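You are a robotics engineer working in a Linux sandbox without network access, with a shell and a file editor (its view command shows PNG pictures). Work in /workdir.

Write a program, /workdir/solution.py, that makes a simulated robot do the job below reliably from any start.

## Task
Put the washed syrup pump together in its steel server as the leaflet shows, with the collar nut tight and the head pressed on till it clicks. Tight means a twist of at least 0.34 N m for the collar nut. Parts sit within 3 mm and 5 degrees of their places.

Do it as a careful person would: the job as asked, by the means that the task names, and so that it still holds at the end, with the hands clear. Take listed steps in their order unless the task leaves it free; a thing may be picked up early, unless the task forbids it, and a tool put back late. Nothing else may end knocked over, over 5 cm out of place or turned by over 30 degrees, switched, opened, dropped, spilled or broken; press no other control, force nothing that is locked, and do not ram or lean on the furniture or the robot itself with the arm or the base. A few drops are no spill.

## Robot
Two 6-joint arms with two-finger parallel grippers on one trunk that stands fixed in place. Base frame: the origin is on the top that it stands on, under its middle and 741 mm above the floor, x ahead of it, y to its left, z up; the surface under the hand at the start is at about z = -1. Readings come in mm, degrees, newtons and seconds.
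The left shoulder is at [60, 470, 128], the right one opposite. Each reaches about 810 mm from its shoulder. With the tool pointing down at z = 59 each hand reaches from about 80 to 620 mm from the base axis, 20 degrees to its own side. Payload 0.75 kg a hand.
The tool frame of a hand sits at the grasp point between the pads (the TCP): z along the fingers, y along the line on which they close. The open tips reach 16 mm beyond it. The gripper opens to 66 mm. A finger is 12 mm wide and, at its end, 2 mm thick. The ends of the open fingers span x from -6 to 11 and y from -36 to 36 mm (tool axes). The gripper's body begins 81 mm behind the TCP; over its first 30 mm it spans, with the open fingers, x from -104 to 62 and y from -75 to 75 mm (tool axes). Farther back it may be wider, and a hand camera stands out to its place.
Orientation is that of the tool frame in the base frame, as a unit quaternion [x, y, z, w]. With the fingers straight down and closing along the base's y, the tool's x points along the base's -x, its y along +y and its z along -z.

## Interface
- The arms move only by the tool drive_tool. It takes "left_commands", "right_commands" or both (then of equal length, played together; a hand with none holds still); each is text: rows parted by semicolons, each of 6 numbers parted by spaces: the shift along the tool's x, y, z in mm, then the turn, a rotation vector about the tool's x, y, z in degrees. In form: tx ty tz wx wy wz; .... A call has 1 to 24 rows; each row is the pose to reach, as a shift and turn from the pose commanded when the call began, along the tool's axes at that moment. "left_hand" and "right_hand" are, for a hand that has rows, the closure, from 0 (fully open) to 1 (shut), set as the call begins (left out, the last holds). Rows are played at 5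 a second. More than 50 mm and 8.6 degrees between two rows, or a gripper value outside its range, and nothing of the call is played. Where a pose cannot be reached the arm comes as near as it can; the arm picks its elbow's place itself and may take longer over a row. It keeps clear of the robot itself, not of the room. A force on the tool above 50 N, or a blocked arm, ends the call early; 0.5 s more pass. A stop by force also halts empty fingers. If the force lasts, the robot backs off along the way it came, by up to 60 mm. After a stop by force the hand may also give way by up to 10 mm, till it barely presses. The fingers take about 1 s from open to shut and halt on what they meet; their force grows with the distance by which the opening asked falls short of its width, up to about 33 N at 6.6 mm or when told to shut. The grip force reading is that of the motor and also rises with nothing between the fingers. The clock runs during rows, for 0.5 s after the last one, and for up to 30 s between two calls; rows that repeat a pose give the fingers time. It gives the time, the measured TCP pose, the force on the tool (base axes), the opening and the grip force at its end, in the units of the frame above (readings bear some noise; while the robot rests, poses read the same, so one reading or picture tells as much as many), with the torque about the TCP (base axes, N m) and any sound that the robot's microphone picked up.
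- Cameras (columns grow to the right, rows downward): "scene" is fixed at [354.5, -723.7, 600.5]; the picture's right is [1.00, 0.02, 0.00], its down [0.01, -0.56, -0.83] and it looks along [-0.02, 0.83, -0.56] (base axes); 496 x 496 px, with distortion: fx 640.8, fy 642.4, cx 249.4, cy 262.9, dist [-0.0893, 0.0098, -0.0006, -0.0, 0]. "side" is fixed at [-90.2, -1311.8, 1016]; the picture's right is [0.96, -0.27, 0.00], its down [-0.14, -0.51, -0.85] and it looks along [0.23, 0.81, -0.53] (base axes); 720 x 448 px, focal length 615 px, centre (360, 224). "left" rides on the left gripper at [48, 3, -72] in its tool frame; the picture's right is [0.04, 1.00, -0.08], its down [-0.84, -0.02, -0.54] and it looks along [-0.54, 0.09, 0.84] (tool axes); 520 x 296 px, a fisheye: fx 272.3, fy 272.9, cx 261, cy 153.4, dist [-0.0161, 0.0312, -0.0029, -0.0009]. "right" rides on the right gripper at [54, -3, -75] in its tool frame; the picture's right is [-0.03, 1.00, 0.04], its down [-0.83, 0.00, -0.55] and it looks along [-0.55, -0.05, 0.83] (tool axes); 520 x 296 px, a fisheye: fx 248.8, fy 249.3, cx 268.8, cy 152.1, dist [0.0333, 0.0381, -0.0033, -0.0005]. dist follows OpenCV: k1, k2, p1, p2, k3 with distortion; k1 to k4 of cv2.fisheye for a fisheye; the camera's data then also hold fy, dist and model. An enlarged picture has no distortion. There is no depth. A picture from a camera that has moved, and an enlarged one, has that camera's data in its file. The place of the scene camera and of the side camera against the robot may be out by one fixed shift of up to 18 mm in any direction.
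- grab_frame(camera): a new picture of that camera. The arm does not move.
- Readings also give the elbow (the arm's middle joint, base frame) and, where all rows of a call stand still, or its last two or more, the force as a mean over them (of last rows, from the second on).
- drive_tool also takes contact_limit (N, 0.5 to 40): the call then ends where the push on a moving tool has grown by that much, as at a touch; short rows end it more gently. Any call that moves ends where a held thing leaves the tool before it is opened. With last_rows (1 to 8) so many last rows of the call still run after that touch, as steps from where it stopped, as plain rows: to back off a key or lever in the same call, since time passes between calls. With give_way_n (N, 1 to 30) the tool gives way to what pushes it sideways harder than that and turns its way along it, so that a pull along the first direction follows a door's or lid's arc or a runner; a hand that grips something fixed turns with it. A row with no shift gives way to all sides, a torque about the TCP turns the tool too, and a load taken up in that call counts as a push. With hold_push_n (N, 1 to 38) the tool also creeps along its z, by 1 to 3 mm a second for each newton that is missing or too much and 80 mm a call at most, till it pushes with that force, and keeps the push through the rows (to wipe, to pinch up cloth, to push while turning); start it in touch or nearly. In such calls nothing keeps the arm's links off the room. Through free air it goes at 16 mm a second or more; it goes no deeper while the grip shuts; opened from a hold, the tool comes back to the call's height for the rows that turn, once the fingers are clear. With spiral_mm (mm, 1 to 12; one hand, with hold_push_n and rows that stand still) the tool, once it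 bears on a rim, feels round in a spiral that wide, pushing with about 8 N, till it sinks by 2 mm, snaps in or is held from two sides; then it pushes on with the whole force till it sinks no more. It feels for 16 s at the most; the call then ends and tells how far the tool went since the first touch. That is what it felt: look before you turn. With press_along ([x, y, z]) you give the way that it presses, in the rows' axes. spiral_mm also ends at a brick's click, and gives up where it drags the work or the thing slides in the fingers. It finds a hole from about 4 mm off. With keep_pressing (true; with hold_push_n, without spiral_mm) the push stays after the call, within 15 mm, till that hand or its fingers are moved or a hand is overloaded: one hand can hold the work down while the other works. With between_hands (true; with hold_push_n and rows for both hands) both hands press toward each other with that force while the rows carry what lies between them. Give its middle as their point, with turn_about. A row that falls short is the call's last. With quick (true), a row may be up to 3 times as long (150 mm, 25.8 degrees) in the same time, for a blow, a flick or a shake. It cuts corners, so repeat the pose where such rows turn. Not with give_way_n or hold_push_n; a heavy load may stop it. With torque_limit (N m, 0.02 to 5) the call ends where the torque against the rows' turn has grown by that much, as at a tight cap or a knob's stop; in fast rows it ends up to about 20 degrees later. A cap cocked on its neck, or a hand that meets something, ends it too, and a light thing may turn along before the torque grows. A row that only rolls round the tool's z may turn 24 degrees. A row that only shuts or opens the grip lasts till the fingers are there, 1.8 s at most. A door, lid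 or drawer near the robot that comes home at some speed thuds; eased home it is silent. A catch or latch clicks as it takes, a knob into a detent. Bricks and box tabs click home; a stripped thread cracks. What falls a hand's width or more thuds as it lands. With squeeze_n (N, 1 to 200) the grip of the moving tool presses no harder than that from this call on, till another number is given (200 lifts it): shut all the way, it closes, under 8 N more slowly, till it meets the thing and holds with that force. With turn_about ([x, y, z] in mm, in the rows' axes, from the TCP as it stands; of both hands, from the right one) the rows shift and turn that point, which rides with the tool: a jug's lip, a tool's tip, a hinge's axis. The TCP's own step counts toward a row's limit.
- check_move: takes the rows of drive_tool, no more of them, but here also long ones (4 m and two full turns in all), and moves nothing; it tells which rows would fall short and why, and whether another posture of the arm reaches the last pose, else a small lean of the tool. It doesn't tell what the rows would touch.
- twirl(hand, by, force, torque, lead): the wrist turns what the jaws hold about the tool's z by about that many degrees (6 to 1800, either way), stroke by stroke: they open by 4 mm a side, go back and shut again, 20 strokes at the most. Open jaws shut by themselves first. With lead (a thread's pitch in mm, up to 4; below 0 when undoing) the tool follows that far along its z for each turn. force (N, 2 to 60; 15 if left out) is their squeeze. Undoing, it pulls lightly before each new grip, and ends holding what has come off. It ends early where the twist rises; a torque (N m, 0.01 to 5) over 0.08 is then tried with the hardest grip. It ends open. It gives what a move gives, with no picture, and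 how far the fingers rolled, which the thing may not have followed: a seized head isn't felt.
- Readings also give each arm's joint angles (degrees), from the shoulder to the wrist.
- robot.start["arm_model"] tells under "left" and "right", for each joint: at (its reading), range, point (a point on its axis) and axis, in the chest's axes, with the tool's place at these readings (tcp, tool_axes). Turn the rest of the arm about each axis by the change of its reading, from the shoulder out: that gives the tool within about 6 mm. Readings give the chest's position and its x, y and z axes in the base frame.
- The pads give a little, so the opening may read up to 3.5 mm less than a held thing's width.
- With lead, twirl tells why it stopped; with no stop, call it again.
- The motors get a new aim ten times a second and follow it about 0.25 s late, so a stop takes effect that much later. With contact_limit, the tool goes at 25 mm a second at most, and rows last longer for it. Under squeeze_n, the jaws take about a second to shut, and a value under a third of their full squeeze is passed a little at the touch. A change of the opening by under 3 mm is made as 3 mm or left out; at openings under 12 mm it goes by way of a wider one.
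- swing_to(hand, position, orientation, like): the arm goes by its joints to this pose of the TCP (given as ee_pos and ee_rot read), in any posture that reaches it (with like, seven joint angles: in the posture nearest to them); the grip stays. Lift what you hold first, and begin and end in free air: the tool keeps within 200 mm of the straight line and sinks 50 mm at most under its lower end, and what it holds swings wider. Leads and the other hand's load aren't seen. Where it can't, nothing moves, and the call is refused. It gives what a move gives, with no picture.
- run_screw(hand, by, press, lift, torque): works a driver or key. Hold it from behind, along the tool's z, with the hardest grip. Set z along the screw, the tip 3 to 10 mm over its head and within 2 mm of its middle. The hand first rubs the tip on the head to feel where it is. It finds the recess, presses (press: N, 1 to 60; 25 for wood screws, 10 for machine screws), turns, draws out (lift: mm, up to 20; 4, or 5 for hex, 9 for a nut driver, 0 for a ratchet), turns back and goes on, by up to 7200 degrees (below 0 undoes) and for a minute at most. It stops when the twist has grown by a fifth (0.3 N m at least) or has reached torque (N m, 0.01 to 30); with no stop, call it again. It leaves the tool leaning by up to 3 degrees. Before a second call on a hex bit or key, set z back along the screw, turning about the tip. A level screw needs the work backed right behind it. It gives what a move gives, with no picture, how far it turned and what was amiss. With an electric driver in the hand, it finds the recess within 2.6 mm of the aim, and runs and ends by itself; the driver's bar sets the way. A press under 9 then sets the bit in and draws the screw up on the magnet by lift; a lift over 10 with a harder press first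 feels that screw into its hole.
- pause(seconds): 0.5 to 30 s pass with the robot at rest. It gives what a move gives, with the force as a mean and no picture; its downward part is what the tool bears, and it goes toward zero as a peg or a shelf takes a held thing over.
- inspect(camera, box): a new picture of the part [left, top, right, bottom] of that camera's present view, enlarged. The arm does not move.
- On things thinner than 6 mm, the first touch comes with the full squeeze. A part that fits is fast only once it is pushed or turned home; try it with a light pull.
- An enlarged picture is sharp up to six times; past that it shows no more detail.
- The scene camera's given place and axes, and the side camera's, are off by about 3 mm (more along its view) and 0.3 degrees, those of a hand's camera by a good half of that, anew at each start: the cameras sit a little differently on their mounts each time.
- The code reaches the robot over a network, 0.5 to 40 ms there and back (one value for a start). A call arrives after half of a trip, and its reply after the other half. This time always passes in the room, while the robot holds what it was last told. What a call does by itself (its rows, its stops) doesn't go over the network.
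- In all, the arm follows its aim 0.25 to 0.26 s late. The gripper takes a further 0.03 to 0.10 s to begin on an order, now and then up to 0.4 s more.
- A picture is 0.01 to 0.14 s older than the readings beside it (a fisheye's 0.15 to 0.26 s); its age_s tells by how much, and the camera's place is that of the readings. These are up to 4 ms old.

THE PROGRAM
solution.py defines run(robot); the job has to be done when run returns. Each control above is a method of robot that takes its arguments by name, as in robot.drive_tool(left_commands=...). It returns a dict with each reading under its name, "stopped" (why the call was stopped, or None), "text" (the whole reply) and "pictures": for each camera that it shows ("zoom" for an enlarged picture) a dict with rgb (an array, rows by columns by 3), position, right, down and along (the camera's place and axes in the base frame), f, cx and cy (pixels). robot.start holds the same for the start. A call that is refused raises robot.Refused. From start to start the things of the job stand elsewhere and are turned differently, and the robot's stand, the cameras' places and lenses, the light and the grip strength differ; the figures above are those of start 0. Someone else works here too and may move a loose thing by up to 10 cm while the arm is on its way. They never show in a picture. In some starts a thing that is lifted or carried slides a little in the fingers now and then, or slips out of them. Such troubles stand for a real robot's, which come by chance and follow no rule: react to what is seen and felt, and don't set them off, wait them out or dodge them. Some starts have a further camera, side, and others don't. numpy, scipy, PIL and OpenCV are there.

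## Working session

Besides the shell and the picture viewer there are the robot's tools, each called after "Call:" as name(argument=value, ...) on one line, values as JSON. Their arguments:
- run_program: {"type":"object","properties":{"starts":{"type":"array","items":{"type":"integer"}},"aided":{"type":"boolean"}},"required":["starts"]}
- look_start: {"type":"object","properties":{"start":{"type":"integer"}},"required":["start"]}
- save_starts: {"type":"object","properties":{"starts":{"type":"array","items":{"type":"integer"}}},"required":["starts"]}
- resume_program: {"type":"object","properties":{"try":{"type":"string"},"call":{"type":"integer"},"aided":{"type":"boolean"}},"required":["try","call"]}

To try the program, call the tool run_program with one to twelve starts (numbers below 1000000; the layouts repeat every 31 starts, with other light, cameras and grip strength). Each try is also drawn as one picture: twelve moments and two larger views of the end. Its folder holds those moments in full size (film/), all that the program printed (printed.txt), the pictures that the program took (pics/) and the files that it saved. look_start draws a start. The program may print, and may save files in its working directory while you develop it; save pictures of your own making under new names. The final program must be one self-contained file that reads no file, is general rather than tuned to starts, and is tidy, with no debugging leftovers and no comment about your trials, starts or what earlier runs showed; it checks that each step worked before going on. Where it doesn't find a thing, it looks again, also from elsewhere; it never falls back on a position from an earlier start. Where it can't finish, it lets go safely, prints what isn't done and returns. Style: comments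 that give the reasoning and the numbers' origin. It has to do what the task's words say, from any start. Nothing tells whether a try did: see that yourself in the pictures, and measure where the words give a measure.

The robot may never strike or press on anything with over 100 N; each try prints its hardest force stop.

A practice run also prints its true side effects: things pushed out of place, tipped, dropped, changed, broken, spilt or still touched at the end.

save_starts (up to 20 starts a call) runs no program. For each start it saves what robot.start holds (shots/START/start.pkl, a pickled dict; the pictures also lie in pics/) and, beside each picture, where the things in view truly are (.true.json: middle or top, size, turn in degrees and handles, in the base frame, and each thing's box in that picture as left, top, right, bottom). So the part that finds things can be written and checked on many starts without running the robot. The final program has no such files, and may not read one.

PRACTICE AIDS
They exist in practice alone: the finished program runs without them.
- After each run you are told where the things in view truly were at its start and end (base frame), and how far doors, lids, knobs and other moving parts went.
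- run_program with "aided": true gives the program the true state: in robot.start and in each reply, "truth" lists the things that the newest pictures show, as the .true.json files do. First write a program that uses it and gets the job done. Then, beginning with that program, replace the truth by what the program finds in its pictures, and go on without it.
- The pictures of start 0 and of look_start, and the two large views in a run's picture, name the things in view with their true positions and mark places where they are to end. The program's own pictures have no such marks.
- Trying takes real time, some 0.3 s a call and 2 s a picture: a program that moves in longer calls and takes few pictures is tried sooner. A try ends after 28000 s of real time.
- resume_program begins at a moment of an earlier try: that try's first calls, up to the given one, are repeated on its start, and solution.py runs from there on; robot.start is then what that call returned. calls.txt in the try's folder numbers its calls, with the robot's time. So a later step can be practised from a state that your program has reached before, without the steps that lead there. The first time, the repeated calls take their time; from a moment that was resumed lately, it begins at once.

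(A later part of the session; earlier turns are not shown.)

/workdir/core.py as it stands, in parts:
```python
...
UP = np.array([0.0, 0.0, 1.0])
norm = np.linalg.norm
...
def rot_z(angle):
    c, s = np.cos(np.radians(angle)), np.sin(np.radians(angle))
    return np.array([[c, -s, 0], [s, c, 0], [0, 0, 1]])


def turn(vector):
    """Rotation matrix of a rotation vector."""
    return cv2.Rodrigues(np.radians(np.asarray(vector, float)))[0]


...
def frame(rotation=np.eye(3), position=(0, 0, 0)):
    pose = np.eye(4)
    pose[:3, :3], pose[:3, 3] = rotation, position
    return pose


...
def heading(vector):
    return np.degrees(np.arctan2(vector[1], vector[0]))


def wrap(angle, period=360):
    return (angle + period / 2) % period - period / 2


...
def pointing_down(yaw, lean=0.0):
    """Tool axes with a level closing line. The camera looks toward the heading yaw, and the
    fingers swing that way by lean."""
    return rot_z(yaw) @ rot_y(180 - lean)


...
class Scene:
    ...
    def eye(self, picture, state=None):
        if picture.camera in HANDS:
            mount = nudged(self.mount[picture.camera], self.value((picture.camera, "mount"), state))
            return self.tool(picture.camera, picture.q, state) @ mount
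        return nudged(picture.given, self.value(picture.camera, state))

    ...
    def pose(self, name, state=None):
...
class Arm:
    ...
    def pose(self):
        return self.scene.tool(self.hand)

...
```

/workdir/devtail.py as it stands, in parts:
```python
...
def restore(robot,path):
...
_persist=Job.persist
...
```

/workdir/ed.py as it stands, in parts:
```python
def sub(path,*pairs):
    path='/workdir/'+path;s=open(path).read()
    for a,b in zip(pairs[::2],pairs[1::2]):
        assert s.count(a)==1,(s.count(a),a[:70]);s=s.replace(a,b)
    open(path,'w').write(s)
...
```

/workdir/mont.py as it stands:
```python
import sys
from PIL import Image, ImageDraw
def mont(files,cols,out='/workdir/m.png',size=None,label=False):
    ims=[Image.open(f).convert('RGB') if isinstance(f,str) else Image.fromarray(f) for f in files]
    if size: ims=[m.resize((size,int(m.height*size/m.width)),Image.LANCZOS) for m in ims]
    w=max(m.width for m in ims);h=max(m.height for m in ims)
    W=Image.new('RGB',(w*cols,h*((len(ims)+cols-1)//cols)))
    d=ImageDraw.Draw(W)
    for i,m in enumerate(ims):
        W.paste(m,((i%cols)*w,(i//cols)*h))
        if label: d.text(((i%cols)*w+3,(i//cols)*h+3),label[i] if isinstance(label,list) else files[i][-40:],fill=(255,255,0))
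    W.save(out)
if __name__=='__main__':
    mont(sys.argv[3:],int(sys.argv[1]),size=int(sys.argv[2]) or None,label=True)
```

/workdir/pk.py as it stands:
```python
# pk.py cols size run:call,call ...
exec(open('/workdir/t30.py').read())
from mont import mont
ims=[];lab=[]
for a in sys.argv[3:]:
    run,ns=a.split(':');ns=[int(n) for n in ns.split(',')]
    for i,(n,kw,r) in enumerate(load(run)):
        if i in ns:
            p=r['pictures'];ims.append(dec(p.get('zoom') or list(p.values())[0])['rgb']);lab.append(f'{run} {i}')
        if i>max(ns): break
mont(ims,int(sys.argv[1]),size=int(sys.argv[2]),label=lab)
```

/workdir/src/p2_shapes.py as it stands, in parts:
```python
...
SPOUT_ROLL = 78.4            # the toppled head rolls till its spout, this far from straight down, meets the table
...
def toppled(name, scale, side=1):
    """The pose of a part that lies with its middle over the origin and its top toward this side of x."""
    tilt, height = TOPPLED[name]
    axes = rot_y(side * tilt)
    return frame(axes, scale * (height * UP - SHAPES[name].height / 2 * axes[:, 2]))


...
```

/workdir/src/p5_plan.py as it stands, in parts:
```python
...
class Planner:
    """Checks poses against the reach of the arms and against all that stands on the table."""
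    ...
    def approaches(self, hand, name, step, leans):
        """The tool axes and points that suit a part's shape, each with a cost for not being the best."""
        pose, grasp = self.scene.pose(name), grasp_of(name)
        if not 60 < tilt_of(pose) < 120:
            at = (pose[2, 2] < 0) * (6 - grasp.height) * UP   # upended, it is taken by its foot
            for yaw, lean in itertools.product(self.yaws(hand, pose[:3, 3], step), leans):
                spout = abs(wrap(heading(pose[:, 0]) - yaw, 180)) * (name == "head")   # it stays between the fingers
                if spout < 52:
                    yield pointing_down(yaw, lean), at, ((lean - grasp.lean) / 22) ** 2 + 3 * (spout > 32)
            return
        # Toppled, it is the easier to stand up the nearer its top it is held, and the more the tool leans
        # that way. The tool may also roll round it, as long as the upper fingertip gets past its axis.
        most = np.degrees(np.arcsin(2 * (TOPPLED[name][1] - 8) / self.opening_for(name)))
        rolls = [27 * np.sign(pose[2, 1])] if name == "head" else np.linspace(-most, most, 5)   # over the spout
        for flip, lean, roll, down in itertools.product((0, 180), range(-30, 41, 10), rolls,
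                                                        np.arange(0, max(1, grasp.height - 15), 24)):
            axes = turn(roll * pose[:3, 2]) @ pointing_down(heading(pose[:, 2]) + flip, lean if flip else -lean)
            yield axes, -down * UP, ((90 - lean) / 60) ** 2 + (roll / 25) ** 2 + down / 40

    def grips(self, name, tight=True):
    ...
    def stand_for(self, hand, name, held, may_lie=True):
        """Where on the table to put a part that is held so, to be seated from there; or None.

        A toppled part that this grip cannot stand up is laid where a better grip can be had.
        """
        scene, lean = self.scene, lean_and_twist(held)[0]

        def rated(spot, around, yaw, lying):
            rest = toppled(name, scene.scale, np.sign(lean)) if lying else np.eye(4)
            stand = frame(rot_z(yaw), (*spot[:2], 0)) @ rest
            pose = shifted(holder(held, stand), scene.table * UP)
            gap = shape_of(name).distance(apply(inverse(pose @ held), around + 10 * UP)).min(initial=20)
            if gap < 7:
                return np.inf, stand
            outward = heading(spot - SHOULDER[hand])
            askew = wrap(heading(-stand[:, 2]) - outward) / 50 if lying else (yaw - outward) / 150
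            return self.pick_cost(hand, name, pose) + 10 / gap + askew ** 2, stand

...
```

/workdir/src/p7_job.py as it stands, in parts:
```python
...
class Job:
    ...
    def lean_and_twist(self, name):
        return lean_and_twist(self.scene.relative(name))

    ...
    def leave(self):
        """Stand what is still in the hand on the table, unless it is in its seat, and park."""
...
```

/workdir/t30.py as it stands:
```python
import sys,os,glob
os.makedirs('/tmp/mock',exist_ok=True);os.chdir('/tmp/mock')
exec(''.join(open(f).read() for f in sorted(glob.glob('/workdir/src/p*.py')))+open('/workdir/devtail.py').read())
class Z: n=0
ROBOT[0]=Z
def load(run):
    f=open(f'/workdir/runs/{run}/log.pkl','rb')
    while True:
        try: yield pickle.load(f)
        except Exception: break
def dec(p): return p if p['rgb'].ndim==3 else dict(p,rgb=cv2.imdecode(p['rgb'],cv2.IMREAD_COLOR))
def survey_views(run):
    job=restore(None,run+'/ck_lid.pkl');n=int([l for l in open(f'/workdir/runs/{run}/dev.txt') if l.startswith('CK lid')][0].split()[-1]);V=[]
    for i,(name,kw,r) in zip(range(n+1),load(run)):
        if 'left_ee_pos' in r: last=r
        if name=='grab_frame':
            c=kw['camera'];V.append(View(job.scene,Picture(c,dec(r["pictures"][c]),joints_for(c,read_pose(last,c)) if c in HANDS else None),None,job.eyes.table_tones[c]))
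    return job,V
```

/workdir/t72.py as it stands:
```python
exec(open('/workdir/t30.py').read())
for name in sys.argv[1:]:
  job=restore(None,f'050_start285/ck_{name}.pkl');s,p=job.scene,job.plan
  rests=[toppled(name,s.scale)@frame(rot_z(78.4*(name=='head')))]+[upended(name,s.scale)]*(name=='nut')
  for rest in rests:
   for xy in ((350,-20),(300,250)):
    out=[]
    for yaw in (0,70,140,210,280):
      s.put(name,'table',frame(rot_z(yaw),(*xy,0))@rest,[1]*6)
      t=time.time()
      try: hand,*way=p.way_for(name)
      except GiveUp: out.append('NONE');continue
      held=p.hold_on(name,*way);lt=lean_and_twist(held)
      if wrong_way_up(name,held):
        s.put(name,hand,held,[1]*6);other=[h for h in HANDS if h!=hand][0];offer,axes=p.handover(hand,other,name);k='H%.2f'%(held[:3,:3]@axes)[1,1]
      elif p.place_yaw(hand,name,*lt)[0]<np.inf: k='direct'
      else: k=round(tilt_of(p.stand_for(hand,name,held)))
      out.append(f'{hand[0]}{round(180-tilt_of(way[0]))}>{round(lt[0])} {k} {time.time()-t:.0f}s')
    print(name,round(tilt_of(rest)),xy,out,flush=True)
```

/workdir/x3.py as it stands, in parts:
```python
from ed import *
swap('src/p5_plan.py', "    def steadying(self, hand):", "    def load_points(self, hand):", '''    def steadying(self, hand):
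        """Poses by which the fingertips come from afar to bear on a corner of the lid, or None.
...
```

```bash
cd /workdir; python3 - <<'E'
from ed import *
sub('src/p5_plan.py',
'''        rolls = [27 * np.sign(pose[2, 1])] if name == "head" else np.linspace(-most, most, 5)   # over the spout
''','''        over_spout, rolls = (27 * np.sign(pose[2, 1]), [0]) if name == "head" else (0, np.linspace(-most, most, 5))
''',
'''            axes = turn(roll * pose[:3, 2]) @ pointing_down(heading(pose[:, 2]) + flip, lean if flip else -lean)
            yield axes, -down * UP, ((90 - lean) / 60) ** 2 + (roll / 25) ** 2 + down / 40
''','''            level = pointing_down(heading(pose[:, 2]) + flip, lean if flip else -lean)
            cost = ((90 - lean) / 60) ** 2 + (roll / 25) ** 2 + down / 40
            yield turn((over_spout + roll) * pose[:3, 2]) @ level, -down * UP, cost
''')
E
sed -i "s/      out.append(f'{hand\[0\]}\(.*\)$/      print(f'{hand[0]}\1;sys.stdout.flush()/" t72.py; timeout 240 python3 t72.py head; tail -5 /tmp/mock/dev.txt
```

```text
r33>89 69 14s
l44>-29 0 8s
l37>-39 0 9s
r37>39 direct 0s
r30>-49 69 45s
head 69 (350, -20) []
l44>29 0 11s
l26>-59 69 34s
l25>-69 69 8s
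l44>29 0 10s
l44>29 0 10s
head 69 (300, 250) []
#0 direct head ('right', 14, 10, 0) 
#0 stand_for left head (array([200.,  24.,   0.]), -58, 0) 
#0 relay head ('left', -69, 44, 0) 
#0 direct head ('right', 14, 10, 0) 
#0 stand_for left head (array([200.,  24.,   0.]), -58, 0) 
```

```bash
cd /workdir; python3 - <<'E'
from ed import *
sub('src/p5_plan.py',
'''        scene, lean = self.scene, lean_and_twist(held)[0]

        def rated(spot, around, yaw, lying):
            rest = toppled(name, scene.scale, np.sign(lean)) if lying else np.eye(4)
''','''        scene, (lean, twist) = self.scene, lean_and_twist(held)
        spout = wrap(twist + 180 * (lean < 0)) * (name == "head")
        rolled = frame(rot_z(np.sign(spout) * SPOUT_ROLL - spout))

        def rated(spot, around, yaw, lying):
            rest = toppled(name, scene.scale, np.sign(lean)) @ rolled if lying else np.eye(4)
''')
E
cat > e18.py <<'E'
Planner.place_yaw=lambda s,hand,name,lean,twist:(0 if -15<lean<25 else np.inf,0)
def run(robot):
    p=np.array(robot.start['left_ee_pos']+robot.start['right_ee_pos'])
    def d(r):
        j=restore(None,r).arm.reply
        return norm(p-np.array(j['left_ee_pos']+j['right_ee_pos']))
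    ck=min(['055_start163/ck_nut1.pkl','055_start279/ck_nut0.pkl','055_start285/ck_head3.pkl'],key=d)
    job=restore(robot,ck);name=ck.split('ck_')[1][:-5]
    _persist(job,job.fetch,name);job.leave()
E
python3 build.py e18.py; grep "CK nut" runs/055_start{163,279}/dev.txt
```

```text
runs/055_start163/dev.txt:CK nut0 call 256
runs/055_start163/dev.txt:CK nut1 call 287
runs/055_start279/dev.txt:CK nut0 call 327
```

Call:
resume_program(try="055_start285", call=214, aided=true)

```text
start 285: the program ran to its end; ended at 502 s after 106 calls; force stops 0; side effects: pump rest was pushed out of place; picture: runs/056_start285/film.png
truly, at the start (base frame, mm): syrup server middle [416.0, -204.0, 43.0], turned -78.0 degrees; server lid middle [285.0, 200.0, 9.0], turned -1.0 degrees; pump cylinder middle [439.0, -37.0, 44.0], turned -106.0 degrees; valve ball middle [284.0, -303.0, 1.0], turned -89.0 degrees; pump spring middle [456.0, 229.0, 16.0], turned 146.0 degrees; pump plunger middle [226.0, 48.0, 45.0], turned 72.0 degrees; portion ring middle [224.0, -265.0, 1.0], turned -176.0 degrees; valve ball middle [501.0, -94.0, 1.0], turned 75.0 degrees; collar nut middle [391.0, -353.0, 5.0], turned -83.0 degrees; pump head middle [324.0, 63.0, 9.0], turned -164.0 degrees; ball rest middle [267.0, -64.0, -2.0], turned -86.0 degrees; leaflet middle [554.0, -539.0, 128.0], turned -90.0 degrees; scrap tray middle [298.0, -401.0, 5.0], turned -62.0 degrees; letter tile middle [344.0, 315.0, 2.0], turned -40.0 degrees; letter tile middle [268.0, 333.0, 2.0], turned -134.0 degrees; leaflet middle [678.0, -65.0, 128.0], turned -90.0 degrees
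truly, at the end (base frame, mm): syrup server middle [416.0, -204.0, 43.0], turned -78.0 degrees; server lid middle [285.0, 200.0, 9.0], turned -1.0 degrees; pump cylinder middle [439.0, -37.0, 44.0], turned -106.0 degrees; valve ball middle [284.0, -303.0, 1.0], turned -89.0 degrees; pump spring middle [456.0, 229.0, 16.0], turned 146.0 degrees; pump plunger middle [226.0, 48.0, 45.0], turned 72.0 degrees; portion ring middle [224.0, -265.0, 1.0], turned -176.0 degrees; valve ball middle [501.0, -94.0, 1.0], turned 75.0 degrees; collar nut middle [391.0, -353.0, 5.0], turned -83.0 degrees; pump head middle [179.0, 0.0, 9.0], turned -171.0 degrees; letter tile middle [324.0, 466.0, 2.0], turned -77.0 degrees; letter tile middle [210.0, 465.0, 2.0], turned -129.0 degrees; letter board middle [352.0, 703.0, 2.0], turned -89.0 degrees; letter tile middle [253.0, 419.0, 2.0], turned -35.0 degrees; scrap tray middle [298.0, -401.0, 5.0], turned -62.0 degrees; leaflet middle [554.0, -539.0, 128.0], turned -90.0 degrees
```

Call:
resume_program(try="055_start279", call=327, aided=true)

```text
start 279: the program ran to its end; ended at 601 s after 40 calls; force stops 0; side effects: none; picture: runs/057_start279/film.png
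truly, at the start (base frame, mm): syrup server middle [210.0, -220.0, 48.0], turned 171.0 degrees; server lid middle [376.0, 213.0, 14.0], turned 129.0 degrees; pump cylinder middle [425.0, -15.0, 49.0], turned 98.0 degrees; valve ball middle [278.0, 126.0, 6.0], turned 143.0 degrees; pump spring middle [514.0, 163.0, 21.0], turned 98.0 degrees; pump plunger middle [325.0, 95.0, 50.0], turned 1.0 degrees; portion ring middle [374.0, -103.0, 6.0], turned -32.0 degrees; valve ball middle [211.0, -37.0, 6.0], turned 92.0 degrees; collar nut middle [409.0, -187.0, 10.0], turned -19.0 degrees; pump head middle [151.0, 29.0, 14.0], turned -66.0 degrees; ball rest middle [291.0, -3.0, 3.0], turned -94.0 degrees; leaflet middle [652.0, 49.0, 123.0], turned -87.0 degrees; letter tile middle [293.0, 342.0, 6.0], turned -58.0 degrees; scrap tray middle [334.0, -402.0, 9.0], turned -107.0 degrees; letter tile middle [206.0, 345.0, 6.0], turned -100.0 degrees; letter tile middle [385.0, 403.0, 6.0], turned 25.0 degrees
truly, at the end (base frame, mm): syrup server middle [210.0, -220.0, 48.0], turned 171.0 degrees; server lid middle [376.0, 213.0, 14.0], turned 129.0 degrees; pump cylinder middle [441.0, 8.0, 49.0], turned 102.0 degrees; valve ball middle [278.0, 126.0, 6.0], turned 143.0 degrees; pump spring middle [514.0, 163.0, 21.0], turned 98.0 degrees; pump plunger middle [325.0, 95.0, 50.0], turned 1.0 degrees; portion ring middle [416.0, -361.0, 6.0], turned -147.0 degrees; valve ball middle [211.0, -37.0, 6.0], turned 92.0 degrees; collar nut middle [131.0, -38.0, 10.0], turned -110.0 degrees; pump head middle [205.0, 63.0, 14.0], turned 158.0 degrees; letter tile middle [204.0, 481.0, 6.0], turned -95.0 degrees; letter tile middle [342.0, 465.0, 6.0], turned -128.0 degrees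; letter board middle [338.0, 704.0, 8.0], turned -87.0 degrees; letter tile middle [416.0, 483.0, 6.0], turned -83.0 degrees; letter tile middle [222.0, 407.0, 6.0], turned -1.0 degrees; scrap tray middle [333.0, -410.0, 9.0], turned -100.0 degrees
```

Call:
resume_program(try="055_start163", call=287, aided=true)

```text
start 163: the program ran to its end; ended at 779 s after 152 calls; force stops 0; side effects: none; picture: runs/058_start163/film.png
truly, at the start (base frame, mm): syrup server middle [377.0, -50.0, 42.0], turned -91.0 degrees; server lid middle [237.0, 138.0, 10.0], turned -176.0 degrees; pump cylinder middle [438.0, -226.0, 43.0], turned -163.0 degrees; valve ball middle [189.0, -69.0, 1.0], turned -82.0 degrees; pump spring middle [395.0, 242.0, 16.0], turned 56.0 degrees; pump plunger middle [430.0, 154.0, 44.0], turned -102.0 degrees; portion ring middle [464.0, -28.0, 2.0], turned 40.0 degrees; valve ball middle [92.0, -66.0, 1.0], turned 68.0 degrees; collar nut middle [365.0, -234.0, 6.0], turned -129.0 degrees; pump head middle [107.0, 6.0, 9.0], turned -99.0 degrees; scrap tray middle [215.0, -372.0, 7.0], turned -117.0 degrees; letter tile middle [269.0, 293.0, 2.0], turned -93.0 degrees; ball rest middle [258.0, -62.0, -1.0], turned -62.0 degrees; letter tile middle [290.0, 355.0, 2.0], turned -80.0 degrees; letter tile middle [412.0, 372.0, 2.0], turned 0.0 degrees; leaflet middle [496.0, -517.0, 119.0], turned -55.0 degrees
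truly, at the end (base frame, mm): syrup server middle [419.0, 63.0, 42.0], turned -91.0 degrees; server lid middle [235.0, 141.0, 10.0], turned -174.0 degrees; pump cylinder middle [438.0, -226.0, 43.0], turned -163.0 degrees; valve ball middle [189.0, -69.0, 1.0], turned -82.0 degrees; pump spring middle [395.0, 242.0, 16.0], turned 56.0 degrees; pump plunger middle [430.0, 154.0, 44.0], turned -102.0 degrees; portion ring middle [464.0, -28.0, 2.0], turned 40.0 degrees; valve ball middle [53.0, -132.0, 1.0], turned 66.0 degrees; collar nut middle [200.0, 22.0, 6.0], turned -103.0 degrees; pump head middle [291.0, 90.0, 9.0], turned 171.0 degrees; letter tile middle [210.0, 552.0, 2.0], turned -35.0 degrees; leaflet middle [495.0, -521.0, 119.0], turned -53.0 degrees; letter tile middle [342.0, 496.0, 2.0], turned -44.0 degrees; letter tile middle [316.0, 423.0, 2.0], turned -91.0 degrees; letter tile middle [433.0, 491.0, 2.0], turned -60.0 degrees; letter tile middle [214.0, 369.0, 2.0], turned 33.0 degrees
```

```bash
cd /workdir; for r in 056* 057* 058*; do grep -v '^  #' runs/$r/dev.txt | grep -v 'stand_for.*None' | cut -c1-150 | tail -22; echo; done; python3 - <<'E'
exec(open('/workdir/t30.py').read())
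last=None
for i,(n,kw,r) in enumerate(load('055_start285')):
    for t in r.get('truth',[]):
        if 'rest' in t['name'] and t['name']!='ball rest' and t['centre']!=last: print(i,t['name'],t['centre'],t['yaw']);last=t['centre']
E
```

```text
#0 server_shift None 
#0 drag_server  
#31 bears_out head (array([ 143.63, -227.65,    8.64]), 68) 
#31 find head True cpu10
#31 direct head None 
#31 direct head ('right', 74, 10, 0) 
#31 stand_for right head (array([184., -24.,   0.]), -46, 0) 
#31 relay head ('right', -211, 44, 0) 
#52 take head right open 42.8 lean/twist [-29.2 128.5] mid [ 4.85 -0.02 11.77] 
#52 direct head ('right', 74, 10, 0) 
#52 stand_for right head (array([184., -24.,   0.]), -31, 0) 
#65 press firm True miss [-1.02  1.08  2.71  0.34  0.22  0.37] F [1.5, 1.1, 9.4] 
#70 set_down head  
#70 direct head ('right', 75, 10, 0) 
#86 take head right open 43.2 lean/twist [ 9.7 24.3] mid [ 3.2  -0.03  9.08] 
#86 fetch head  cpu26
#87 direct head ('right', 74, 10, 0) 
#87 stand_for right head (array([184., -24.,   0.]), 74, 0) 
#99 press firm True miss [-0.06  1.98  3.32  0.65 -0.17 -0.01] F [-0.9, 3.9, 14.9] 
#104 set_down head  

#0 server_shift None 
#0 drag_server  
#7 bears_out nut (array([ 409.03, -234.12,   -2.71]), 0) 
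#7 find nut True 
#7 direct nut ('right', 34, 0, 0) 
#22 take nut right open 53.3 lean/twist [ -0.1 -34. ] mid [3.41 0.12 9.42] 
#22 fetch nut  cpu12
#23 direct nut ('right', -250, 5, 0) 
#23 stand_for right nut (array([136., -40.,   0.]), -250, 0) 
#33 press firm True miss [-0.14  1.64  4.01  0.51 -0.08  0.03] F [1.1, 1.6, 15.1] 
#38 set_down nut  

#32 stand_for right nut (array([193.,  32.,  26.]), -46, 90) 
#32 relay nut ('right', -195, 37, 0) cpu9
#53 take nut right open 50.2 lean/twist [ 82.7 -37.8] mid [ 2.63  0.23 13.22] 
#53 stand_for right nut (array([193.,  32.,  26.]), -46, 90) 
#69 press firm True miss [ 0.31  0.02  3.29  0.03 -0.17  0.03] F [0.4, -1.9, 8.0] 
#74 set_down nut  
#74 direct nut None 
#74 direct nut ('left', -73, 0, 0) 
#74 stand_for right nut (array([200.,  24.,   0.]), -211, 0) 
#74 relay nut ('right', -46, 40, 0) cpu22
#93 take nut right open 50.2 lean/twist [ 49. -38.] mid [ 2.55 -0.03  8.49] 
#93 direct nut ('left', -73, 0, 0) 
#93 stand_for right nut (array([200.,  24.,   0.]), -211, 0) 
#108 press firm True miss [-1.3   0.49  4.35  0.12  0.19 -0.43] F [-3.9, -3.1, 9.7] 
#113 set_down nut  
#113 direct nut ('left', -73, 0, 0) 
#134 take nut left open 51.4 lean/twist [  -1.  -176.7] mid [3.28 0.01 8.88] 
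#134 fetch nut  cpu74
#135 direct nut ('left', -73, 0, 0) 
#135 stand_for left nut (array([200.,  24.,   0.]), -73, 0) 
#145 press firm True miss [-0.31 -1.2   3.92 -0.14  0.01 -0.16] F [1.2, -1.1, 14.1] 
#150 set_down nut  
```

```bash
cd /workdir; grep -h -o '"name": "[a-z ]*rest"' -r shots/*/pics/*.true.json | sort | uniq -c; head -8 runs/057*/dev.txt | cut -c1-150; cat mock.py | head -30; python3 - <<'E'
import json,glob
for f in sorted(glob.glob('/workdir/shots/*/pics/*.true.json')):
    d=json.load(open(f));d=d if isinstance(d,list) else d.get('things',d)
    for t in d:
        if 'rest' in t['name']: print(f[14:],t['name'],t['centre'],t.get('size'))
E
```

```text
    128 "name": "ball rest"
#0 server_shift None 
#0 drag_server  
  #2 confirm right nut 1  score 0.57 err 5 share 0.73 n 113 sur 1.5 True
  #7 r nut:80/142/0.3
#7 bears_out nut (array([ 409.03, -234.12,   -2.71]), 0) 
#7 find nut True 
#7 direct nut ('right', 34, 0, 0) 
  #12 r nut:70/136/2.2
"""logic-only dry run from a survey checkpoint: ideal arm, fits always succeed"""
import sys,os,time,subprocess,glob
D=os.environ.get('MD','/tmp/mock');os.makedirs(D,exist_ok=True);os.chdir(D)
exec(''.join(open(f).read() for f in sorted(glob.glob('/workdir/src/p*.py')))+open('/workdir/devtail.py').read())
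class Mock:
    class Refused(Exception): pass
    def __init__(s): s.start={};s.turned=0;s.M=0
    def drive_tool(s,**kw):
        job=s.job;sc=job.scene;h='left' if 'left_commands' in kw else 'right';a=job.arms[h]
        rows=np.array([r.split() for r in kw[h+'_commands'].split(';')],float);P=[np.eye(4)]+[frame(turn(r[3:]),r[:3]) for r in rows]
        for p,q in zip(P,P[1:]):
            d=step_between(p,q);assert norm(d[:3])<=50 and norm(d[3:])<=8.6,d
        qc=joints_for(h,a.command@P[-1]);lo,hi=qc-a.lead(qc,1),qc-a.lead(qc,-1)
        q=a.q
        for p in P[1:]:
            qc=joints_for(h,a.command@p);q=np.clip(q,qc-a.lead(qc,1),qc-a.lead(qc,-1))
            if (q<JOINT_LOW-4).any() or (q>JOINT_HIGH+4).any(): dlog('  RANGE',q);s.bad+=1
        r=dict(stopped=None,heard=None)
        for k in HANDS:
            p=forward(k,q if k==h else sc.q[k]);r[k+'_ee_pos']=p[:3,3];r[k+'_ee_rot']=Rotation.from_matrix(p[:3,:3]).as_quat();r[k+'_opening']=sc.opening[k];r[k+'_force']=[0,0,14*s.M];r[k+'_moment']=[0,0,0.6*s.M]
        if h+'_hand' in kw:
            o=66*(1-kw[h+'_hand']);r[h+'_opening']=o if o>0 else grasp_of(s.name).width*sc.scale-1
        if 'torque_limit' in kw:
            s.turned+=abs(turn_of(P[-1])[2])
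            if s.turned>900: r['stopped']='torque';sc.nominal['nut'][2,3]=20.3
        if s.name=='lid' and sc.parent['lid']==h and job.entered('lid'):
            deep=sc.points('server',90.6*UP)[2]-(sc.tool(h,q)@sc.relative('lid'))[2,3]
            if deep>0: r[h+'_force']=[0,0,15];r[h+'_ee_pos']=r[h+'_ee_pos']+deep*UP
        if s.name=='plunger' and sc.parent['plunger']==h and job.entered('plunger'):
            deep=sc.points('cylinder',54.4*UP)[2]-(sc.tool(h,q)@sc.relative('plunger'))[2,3]
/0/pics/000_left.true.json ball rest [291.0, -3.0, 3.0] [79.0, 33.0, 8.0]
/0/pics/000_right.true.json ball rest [291.0, -3.0, 3.0] [79.0, 33.0, 8.0]
/0/pics/000_scene.true.json ball rest [291.0, -3.0, 3.0] [79.0, 33.0, 8.0]
/0/pics/000_side.true.json ball rest [291.0, -3.0, 3.0] [79.0, 33.0, 8.0]
/1/pics/000_left.true.json ball rest [261.0, -4.0, -4.0] [71.0, 30.0, 8.0]
/1/pics/000_right.true.json ball rest [261.0, -4.0, -4.0] [71.0, 30.0, 8.0]
/1/pics/000_scene.true.json ball rest [261.0, -4.0, -4.0] [71.0, 30.0, 8.0]
/1/pics/000_side.true.json ball rest [261.0, -4.0, -4.0] [71.0, 30.0, 8.0]
/10/pics/000_left.true.json ball rest [268.0, -87.0, 3.0] [81.0, 34.0, 8.0]
/10/pics/000_right.true.json ball rest [268.0, -87.0, 3.0] [81.0, 34.0, 8.0]
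/10/pics/000_scene.true.json ball rest [268.0, -87.0, 3.0] [81.0, 34.0, 8.0]
/10/pics/000_side.true.json ball rest [268.0, -87.0, 3.0] [81.0, 34.0, 8.0]
/11/pics/000_left.true.json ball rest [281.0, -44.0, -5.0] [77.0, 33.0, 8.0]
/11/pics/000_right.true.json ball rest [281.0, -44.0, -5.0] [77.0, 33.0, 8.0]
/11/pics/000_scene.true.json ball rest [281.0, -44.0, -5.0] [77.0, 33.0, 8.0]
/11/pics/000_side.true.json ball rest [281.0, -44.0, -5.0] [77.0, 33.0, 8.0]
/12/pics/000_left.true.json ball rest [278.0, -163.0, 4.0] [76.0, 32.0, 8.0]
/12/pics/000_right.true.json ball rest [278.0, -163.0, 4.0] [76.0, 32.0, 8.0]
/12/pics/000_scene.true.json ball rest [278.0, -163.0, 4.0] [76.0, 32.0, 8.0]
/12/pics/000_side.true.json ball rest [278.0, -163.0, 4.0] [76.0, 32.0, 8.0]
/13/pics/000_left.true.json ball rest [269.0, 30.0, -3.0] [77.0, 32.0, 8.0]
/13/pics/000_right.true.json ball rest [269.0, 30.0, -3.0] [77.0, 32.0, 8.0]
/13/pics/000_scene.true.json ball rest [269.0, 30.0, -3.0] [77.0, 32.0, 8.0]
/13/pics/000_side.true.json ball rest [269.0, 30.0, -3.0] [77.0, 32.0, 8.0]
/15/pics/000_left.true.json ball rest [246.0, 213.0, -5.0] [76.0, 32.0, 8.0]
/15/pics/000_right.true.json ball rest [246.0, 213.0, -5.0] [76.0, 32.0, 8.0]
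/15/pics/000_scene.true.json ball rest [246.0, 213.0, -5.0] [76.0, 32.0, 8.0]
/15/pics/000_side.true.json ball rest [246.0, 213.0, -5.0] [76.0, 32.0, 8.0]
/16/pics/000_left.true.json ball rest [241.0, 109.0, 1.0] [72.0, 30.0, 8.0]
/16/pics/000_right.true.json ball rest [241.0, 109.0, 1.0] [72.0, 30.0, 8.0]
/16/pics/000_scene.true.json ball rest [241.0, 109.0, 1.0] [72.0, 30.0, 8.0]
/16/pics/000_side.true.json ball rest [241.0, 109.0, 1.0] [72.0, 30.0, 8.0]
/17/pics/000_left.true.json ball rest [276.0, 123.0, -4.0] [73.0, 31.0, 8.0]
/17/pics/000_right.true.json ball rest [276.0, 123.0, -4.0] [73.0, 31.0, 8.0]
/17/pics/000_scene.true.json ball rest [276.0, 123.0, -4.0] [73.0, 31.0, 8.0]
/17/pics/000_side.true.json ball rest [276.0, 123.0, -4.0] [73.0, 31.0, 8.0]
/18/pics/000_left.true.json ball rest [272.0, 88.0, 2.0] [78.0, 33.0, 8.0]
/18/pics/000_right.true.json ball rest [272.0, 88.0, 2.0] [78.0, 33.0, 8.0]
/18/pics/000_scene.true.json ball rest [272.0, 88.0, 2.0] [78.0, 33.0, 8.0]
/18/pics/000_side.true.json ball rest [272.0, 88.0, 2.0] [78.0, 33.0, 8.0]
/19/pics/000_left.true.json ball rest [295.0, -51.0, -4.0] [82.0, 35.0, 8.0]
/19/pics/000_right.true.json ball rest [295.0, -51.0, -4.0] [82.0, 35.0, 8.0]
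/19/pics/000_scene.true.json ball rest [295.0, -51.0, -4.0] [82.0, 35.0, 8.0]
/19/pics/000_side.true.json ball rest [295.0, -51.0, -4.0] [82.0, 35.0, 8.0]
/2/pics/000_left.true.json ball rest [245.0, -185.0, -1.0] [72.0, 30.0, 7.0]
/2/pics/000_right.true.json ball rest [245.0, -185.0, -1.0] [72.0, 30.0, 7.0]
/2/pics/000_scene.true.json ball rest [245.0, -185.0, -1.0] [72.0, 30.0, 7.0]
/2/pics/000_side.true.json ball rest [245.0, -185.0, -1.0] [72.0, 30.0, 7.0]
/3/pics/000_left.true.json ball rest [290.0, -85.0, -2.0] [71.0, 30.0, 8.0]
/3/pics/000_right.true.json ball rest [290.0, -85.0, -2.0] [71.0, 30.0, 8.0]
/3/pics/000_scene.true.json ball rest [290.0, -85.0, -2.0] [71.0, 30.0, 8.0]
/3/pics/000_side.true.json ball rest [290.0, -85.0, -2.0] [71.0, 30.0, 8.0]
/31/pics/000_left.true.json ball rest [291.0, -3.0, 3.0] [79.0, 33.0, 8.0]
/31/pics/000_right.true.json ball rest [291.0, -3.0, 3.0] [79.0, 33.0, 8.0]
/31/pics/000_scene.true.json ball rest [291.0, -3.0, 3.0] [79.0, 33.0, 8.0]
/31/pics/000_side.true.json ball rest [291.0, -3.0, 3.0] [79.0, 33.0, 8.0]
/32/pics/000_left.true.json ball rest [261.0, -4.0, -4.0] [71.0, 30.0, 8.0]
/32/pics/000_right.true.json ball rest [261.0, -4.0, -4.0] [71.0, 30.0, 8.0]
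/32/pics/000_scene.true.json ball rest [261.0, -4.0, -4.0] [71.0, 30.0, 8.0]
/32/pics/000_side.true.json ball rest [261.0, -4.0, -4.0] [71.0, 30.0, 8.0]
/34/pics/000_left.true.json ball rest [290.0, -85.0, -2.0] [71.0, 30.0, 8.0]
/34/pics/000_right.true.json ball rest [290.0, -85.0, -2.0] [71.0, 30.0, 8.0]
/34/pics/000_scene.true.json ball rest [290.0, -85.0, -2.0] [71.0, 30.0, 8.0]
/34/pics/000_side.true.json ball rest [290.0, -85.0, -2.0] [71.0, 30.0, 8.0]
/35/pics/000_left.true.json ball rest [277.0, 70.0, 3.0] [73.0, 31.0, 8.0]
/35/pics/000_right.true.json ball rest [277.0, 70.0, 3.0] [73.0, 31.0, 8.0]
/35/pics/000_scene.true.json ball rest [277.0, 70.0, 3.0] [73.0, 31.0, 8.0]
/35/pics/000_side.true.json ball rest [277.0, 70.0, 3.0] [73.0, 31.0, 8.0]
/37/pics/000_left.true.json ball rest [267.0, -64.0, -2.0] [76.0, 32.0, 8.0]
/37/pics/000_right.true.json ball rest [267.0, -64.0, -2.0] [76.0, 32.0, 8.0]
/37/pics/000_scene.true.json ball rest [267.0, -64.0, -2.0] [76.0, 32.0, 8.0]
/37/pics/000_side.true.json ball rest [267.0, -64.0, -2.0] [76.0, 32.0, 8.0]
/38/pics/000_left.true.json ball rest [221.0, -77.0, -5.0] [71.0, 30.0, 8.0]
/38/pics/000_right.true.json ball rest [221.0, -77.0, -5.0] [71.0, 30.0, 8.0]
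/38/pics/000_scene.true.json ball rest [221.0, -77.0, -5.0] [71.0, 30.0, 8.0]
/38/pics/000_side.true.json ball rest [221.0, -77.0, -5.0] [71.0, 30.0, 8.0]
/39/pics/000_left.true.json ball rest [258.0, -62.0, -1.0] [81.0, 34.0, 8.0]
/39/pics/000_right.true.json ball rest [258.0, -62.0, -1.0] [81.0, 34.0, 8.0]
/39/pics/000_scene.true.json ball rest [258.0, -62.0, -1.0] [81.0, 34.0, 8.0]
/39/pics/000_side.true.json ball rest [258.0, -62.0, -1.0] [81.0, 34.0, 8.0]
/41/pics/000_left.true.json ball rest [268.0, -87.0, 3.0] [81.0, 34.0, 8.0]
/41/pics/000_right.true.json ball rest [268.0, -87.0, 3.0] [81.0, 34.0, 8.0]
/41/pics/000_scene.true.json ball rest [268.0, -87.0, 3.0] [81.0, 34.0, 8.0]
/41/pics/000_side.true.json ball rest [268.0, -87.0, 3.0] [81.0, 34.0, 8.0]
/42/pics/000_left.true.json ball rest [281.0, -44.0, -5.0] [77.0, 33.0, 8.0]
/42/pics/000_right.true.json ball rest [281.0, -44.0, -5.0] [77.0, 33.0, 8.0]
/42/pics/000_scene.true.json ball rest [281.0, -44.0, -5.0] [77.0, 33.0, 8.0]
/42/pics/000_side.true.json ball rest [281.0, -44.0, -5.0] [77.0, 33.0, 8.0]
/44/pics/000_left.true.json ball rest [269.0, 30.0, -3.0] [77.0, 32.0, 8.0]
/44/pics/000_right.true.json ball rest [269.0, 30.0, -3.0] [77.0, 32.0, 8.0]
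/44/pics/000_scene.true.json ball rest [269.0, 30.0, -3.0] [77.0, 32.0, 8.0]
/44/pics/000_side.true.json ball rest [269.0, 30.0, -3.0] [77.0, 32.0, 8.0]
/46/pics/000_left.true.json ball rest [246.0, 213.0, -5.0] [76.0, 32.0, 8.0]
/46/pics/000_right.true.json ball rest [246.0, 213.0, -5.0] [76.0, 32.0, 8.0]
/46/pics/000_scene.true.json ball rest [246.0, 213.0, -5.0] [76.0, 32.0, 8.0]
/46/pics/000_side.true.json ball rest [246.0, 213.0, -5.0] [76.0, 32.0, 8.0]
/47/pics/000_left.true.json ball rest [241.0, 109.0, 1.0] [72.0, 30.0, 8.0]
/47/pics/000_right.true.json ball rest [241.0, 109.0, 1.0] [72.0, 30.0, 8.0]
/47/pics/000_scene.true.json ball rest [241.0, 109.0, 1.0] [72.0, 30.0, 8.0]
/47/pics/000_side.true.json ball rest [241.0, 109.0, 1.0] [72.0, 30.0, 8.0]
/48/pics/000_left.true.json ball rest [276.0, 124.0, -4.0] [73.0, 31.0, 8.0]
/48/pics/000_right.true.json ball rest [276.0, 124.0, -4.0] [73.0, 31.0, 8.0]
/48/pics/000_scene.true.json ball rest [276.0, 124.0, -4.0] [73.0, 31.0, 8.0]
/48/pics/000_side.true.json ball rest [276.0, 124.0, -4.0] [73.0, 31.0, 8.0]
/49/pics/000_left.true.json ball rest [272.0, 88.0, 2.0] [78.0, 33.0, 8.0]
/49/pics/000_right.true.json ball rest [272.0, 88.0, 2.0] [78.0, 33.0, 8.0]
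/49/pics/000_scene.true.json ball rest [272.0, 88.0, 2.0] [78.0, 33.0, 8.0]
/49/pics/000_side.true.json ball rest [272.0, 88.0, 2.0] [78.0, 33.0, 8.0]
/5/pics/000_left.true.json ball rest [271.0, -194.0, -4.0] [72.0, 30.0, 8.0]
/5/pics/000_right.true.json ball rest [271.0, -194.0, -4.0] [72.0, 30.0, 8.0]
/5/pics/000_scene.true.json ball rest [271.0, -194.0, -4.0] [72.0, 30.0, 8.0]
/5/pics/000_side.true.json ball rest [271.0, -194.0, -4.0] [72.0, 30.0, 8.0]
/50/pics/000_left.true.json ball rest [295.0, -51.0, -4.0] [82.0, 35.0, 8.0]
/50/pics/000_right.true.json ball rest [295.0, -51.0, -4.0] [82.0, 35.0, 8.0]
/50/pics/000_scene.true.json ball rest [295.0, -51.0, -4.0] [82.0, 35.0, 8.0]
/50/pics/000_side.true.json ball rest [295.0, -51.0, -4.0] [82.0, 35.0, 8.0]
/6/pics/000_left.true.json ball rest [267.0, -64.0, -2.0] [76.0, 32.0, 8.0]
/6/pics/000_right.true.json ball rest [267.0, -64.0, -2.0] [76.0, 32.0, 8.0]
/6/pics/000_scene.true.json ball rest [267.0, -64.0, -2.0] [76.0, 32.0, 8.0]
/6/pics/000_side.true.json ball rest [267.0, -64.0, -2.0] [76.0, 32.0, 8.0]
/7/pics/000_left.true.json ball rest [221.0, -77.0, -5.0] [71.0, 30.0, 8.0]
/7/pics/000_right.true.json ball rest [221.0, -77.0, -5.0] [71.0, 30.0, 8.0]
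/7/pics/000_scene.true.json ball rest [221.0, -77.0, -5.0] [71.0, 30.0, 8.0]
/7/pics/000_side.true.json ball rest [221.0, -77.0, -5.0] [71.0, 30.0, 8.0]
/8/pics/000_left.true.json ball rest [258.0, -62.0, -1.0] [81.0, 34.0, 8.0]
/8/pics/000_right.true.json ball rest [258.0, -62.0, -1.0] [81.0, 34.0, 8.0]
/8/pics/000_scene.true.json ball rest [258.0, -62.0, -1.0] [81.0, 34.0, 8.0]
/8/pics/000_side.true.json ball rest [258.0, -62.0, -1.0] [81.0, 34.0, 8.0]
```

```bash
cd /workdir; python3 pk.py 3 500 057_start279:6 055_start285:76,213
```

```text
Traceback (most recent call last):
  File "/workdir/pk.py", line 9, in <module>
    p=r['pictures'];ims.append(dec(p.get('zoom') or list(p.values())[0])['rgb']);lab.append(f'{run} {i}')
                                                    ~~~~~~~~~~~~~~~~^^^
IndexError: list index out of range
```

View /workdir/m.png

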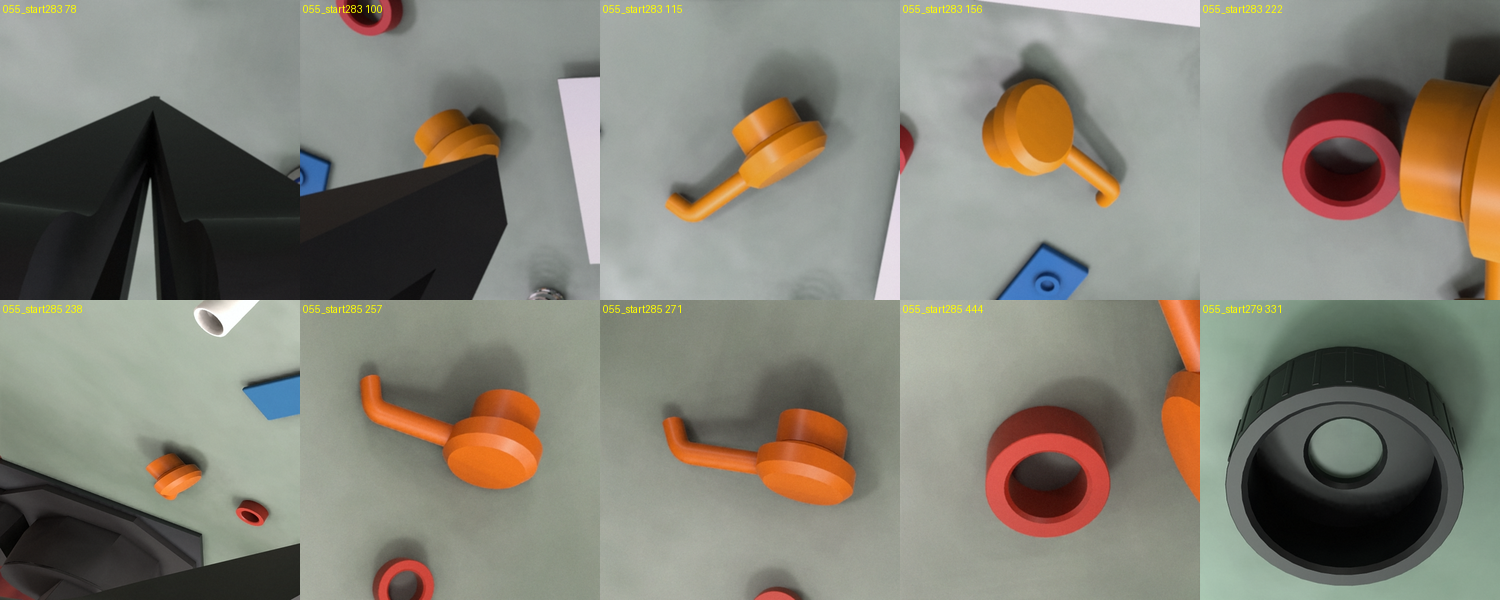

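```bash
cd /workdir && ls && wc -l src/*.py && cat build.py
```

```text
__pycache__
build.py
core.py
devtail.py
dv.py
e1.py
e10.py
e11.py
e12.py
e13.py
e14.py
e15.py
e16.py
e17.py
e18.py
e2.py
e3.py
e4.py
e5.py
e6.py
e7.py
e8.py
e9.py
ed.py
full.py
geo.pkl
geo0.py
lib0.py
m.png
m0.png
m10.png
m2.png
m3.png
mock.py
mon.sh
mon.txt
mont.py
old_devtail.py
old_p7.py
pics
pk.py
plot.py
poses.pkl
replay.py
rp.py
runs
sh.py
shots
solution.py
src
src_v1
src_v10
src_v11
src_v2
src_v3
src_v4
src_v5
src_v6
src_v7
src_v8
src_v9
start0
t1.py
t10.py
t11.py
t12.py
t13.py
t14.py
t15.py
t16.py
t17.py
t18.py
t19.py
t2.py
t20.py
t21.py
t22.py
t23.py
t24.py
t25.py
t26.py
t27.py
t28.py
t29.py
t3.py
t30.py
t31.py
t32.py
t33.py
t34.py
t35.py
t36.py
t37.py
t38.py
t39.py
t4.py
t40.py
t41.py
t42.py
t43.py
t44.py
t45.py
t46.py
t47.py
t48.py
t49.py
t5.py
t50.py
t51.py
t52.sh
t53.py
t54.py
t55.py
t56.py
t57.py
t58.py
t59.py
t6.py
t60.py
t61.py
t62.py
t63.py
t64.py
t65.py
t66.py
t67.py
t68.py
t69.py
t7.py
t70.py
t71.py
t72.py
t8.py
t9.py
tt.py
tune.py
x1.py
x2.py
x3.py
x4.py
   313 src/p1_base.py
   248 src/p2_shapes.py
   359 src/p3_filter.py
   187 src/p4_arms.py
   553 src/p5_plan.py
   359 src/p6_find.py
   768 src/p7_job.py
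  2787 total
import glob,sys
def core(): return ''.join(open(f).read() for f in sorted(glob.glob('/workdir/src/p*.py')))
open('/workdir/core.py','w').write(core())
if len(sys.argv)>1:
    tail='' if sys.argv[1]=='final' else '\n\n'+open('/workdir/devtail.py').read()+'\n'+open(sys.argv[1]).read()
    open('/workdir/solution.py','w').write(core()+tail)
```

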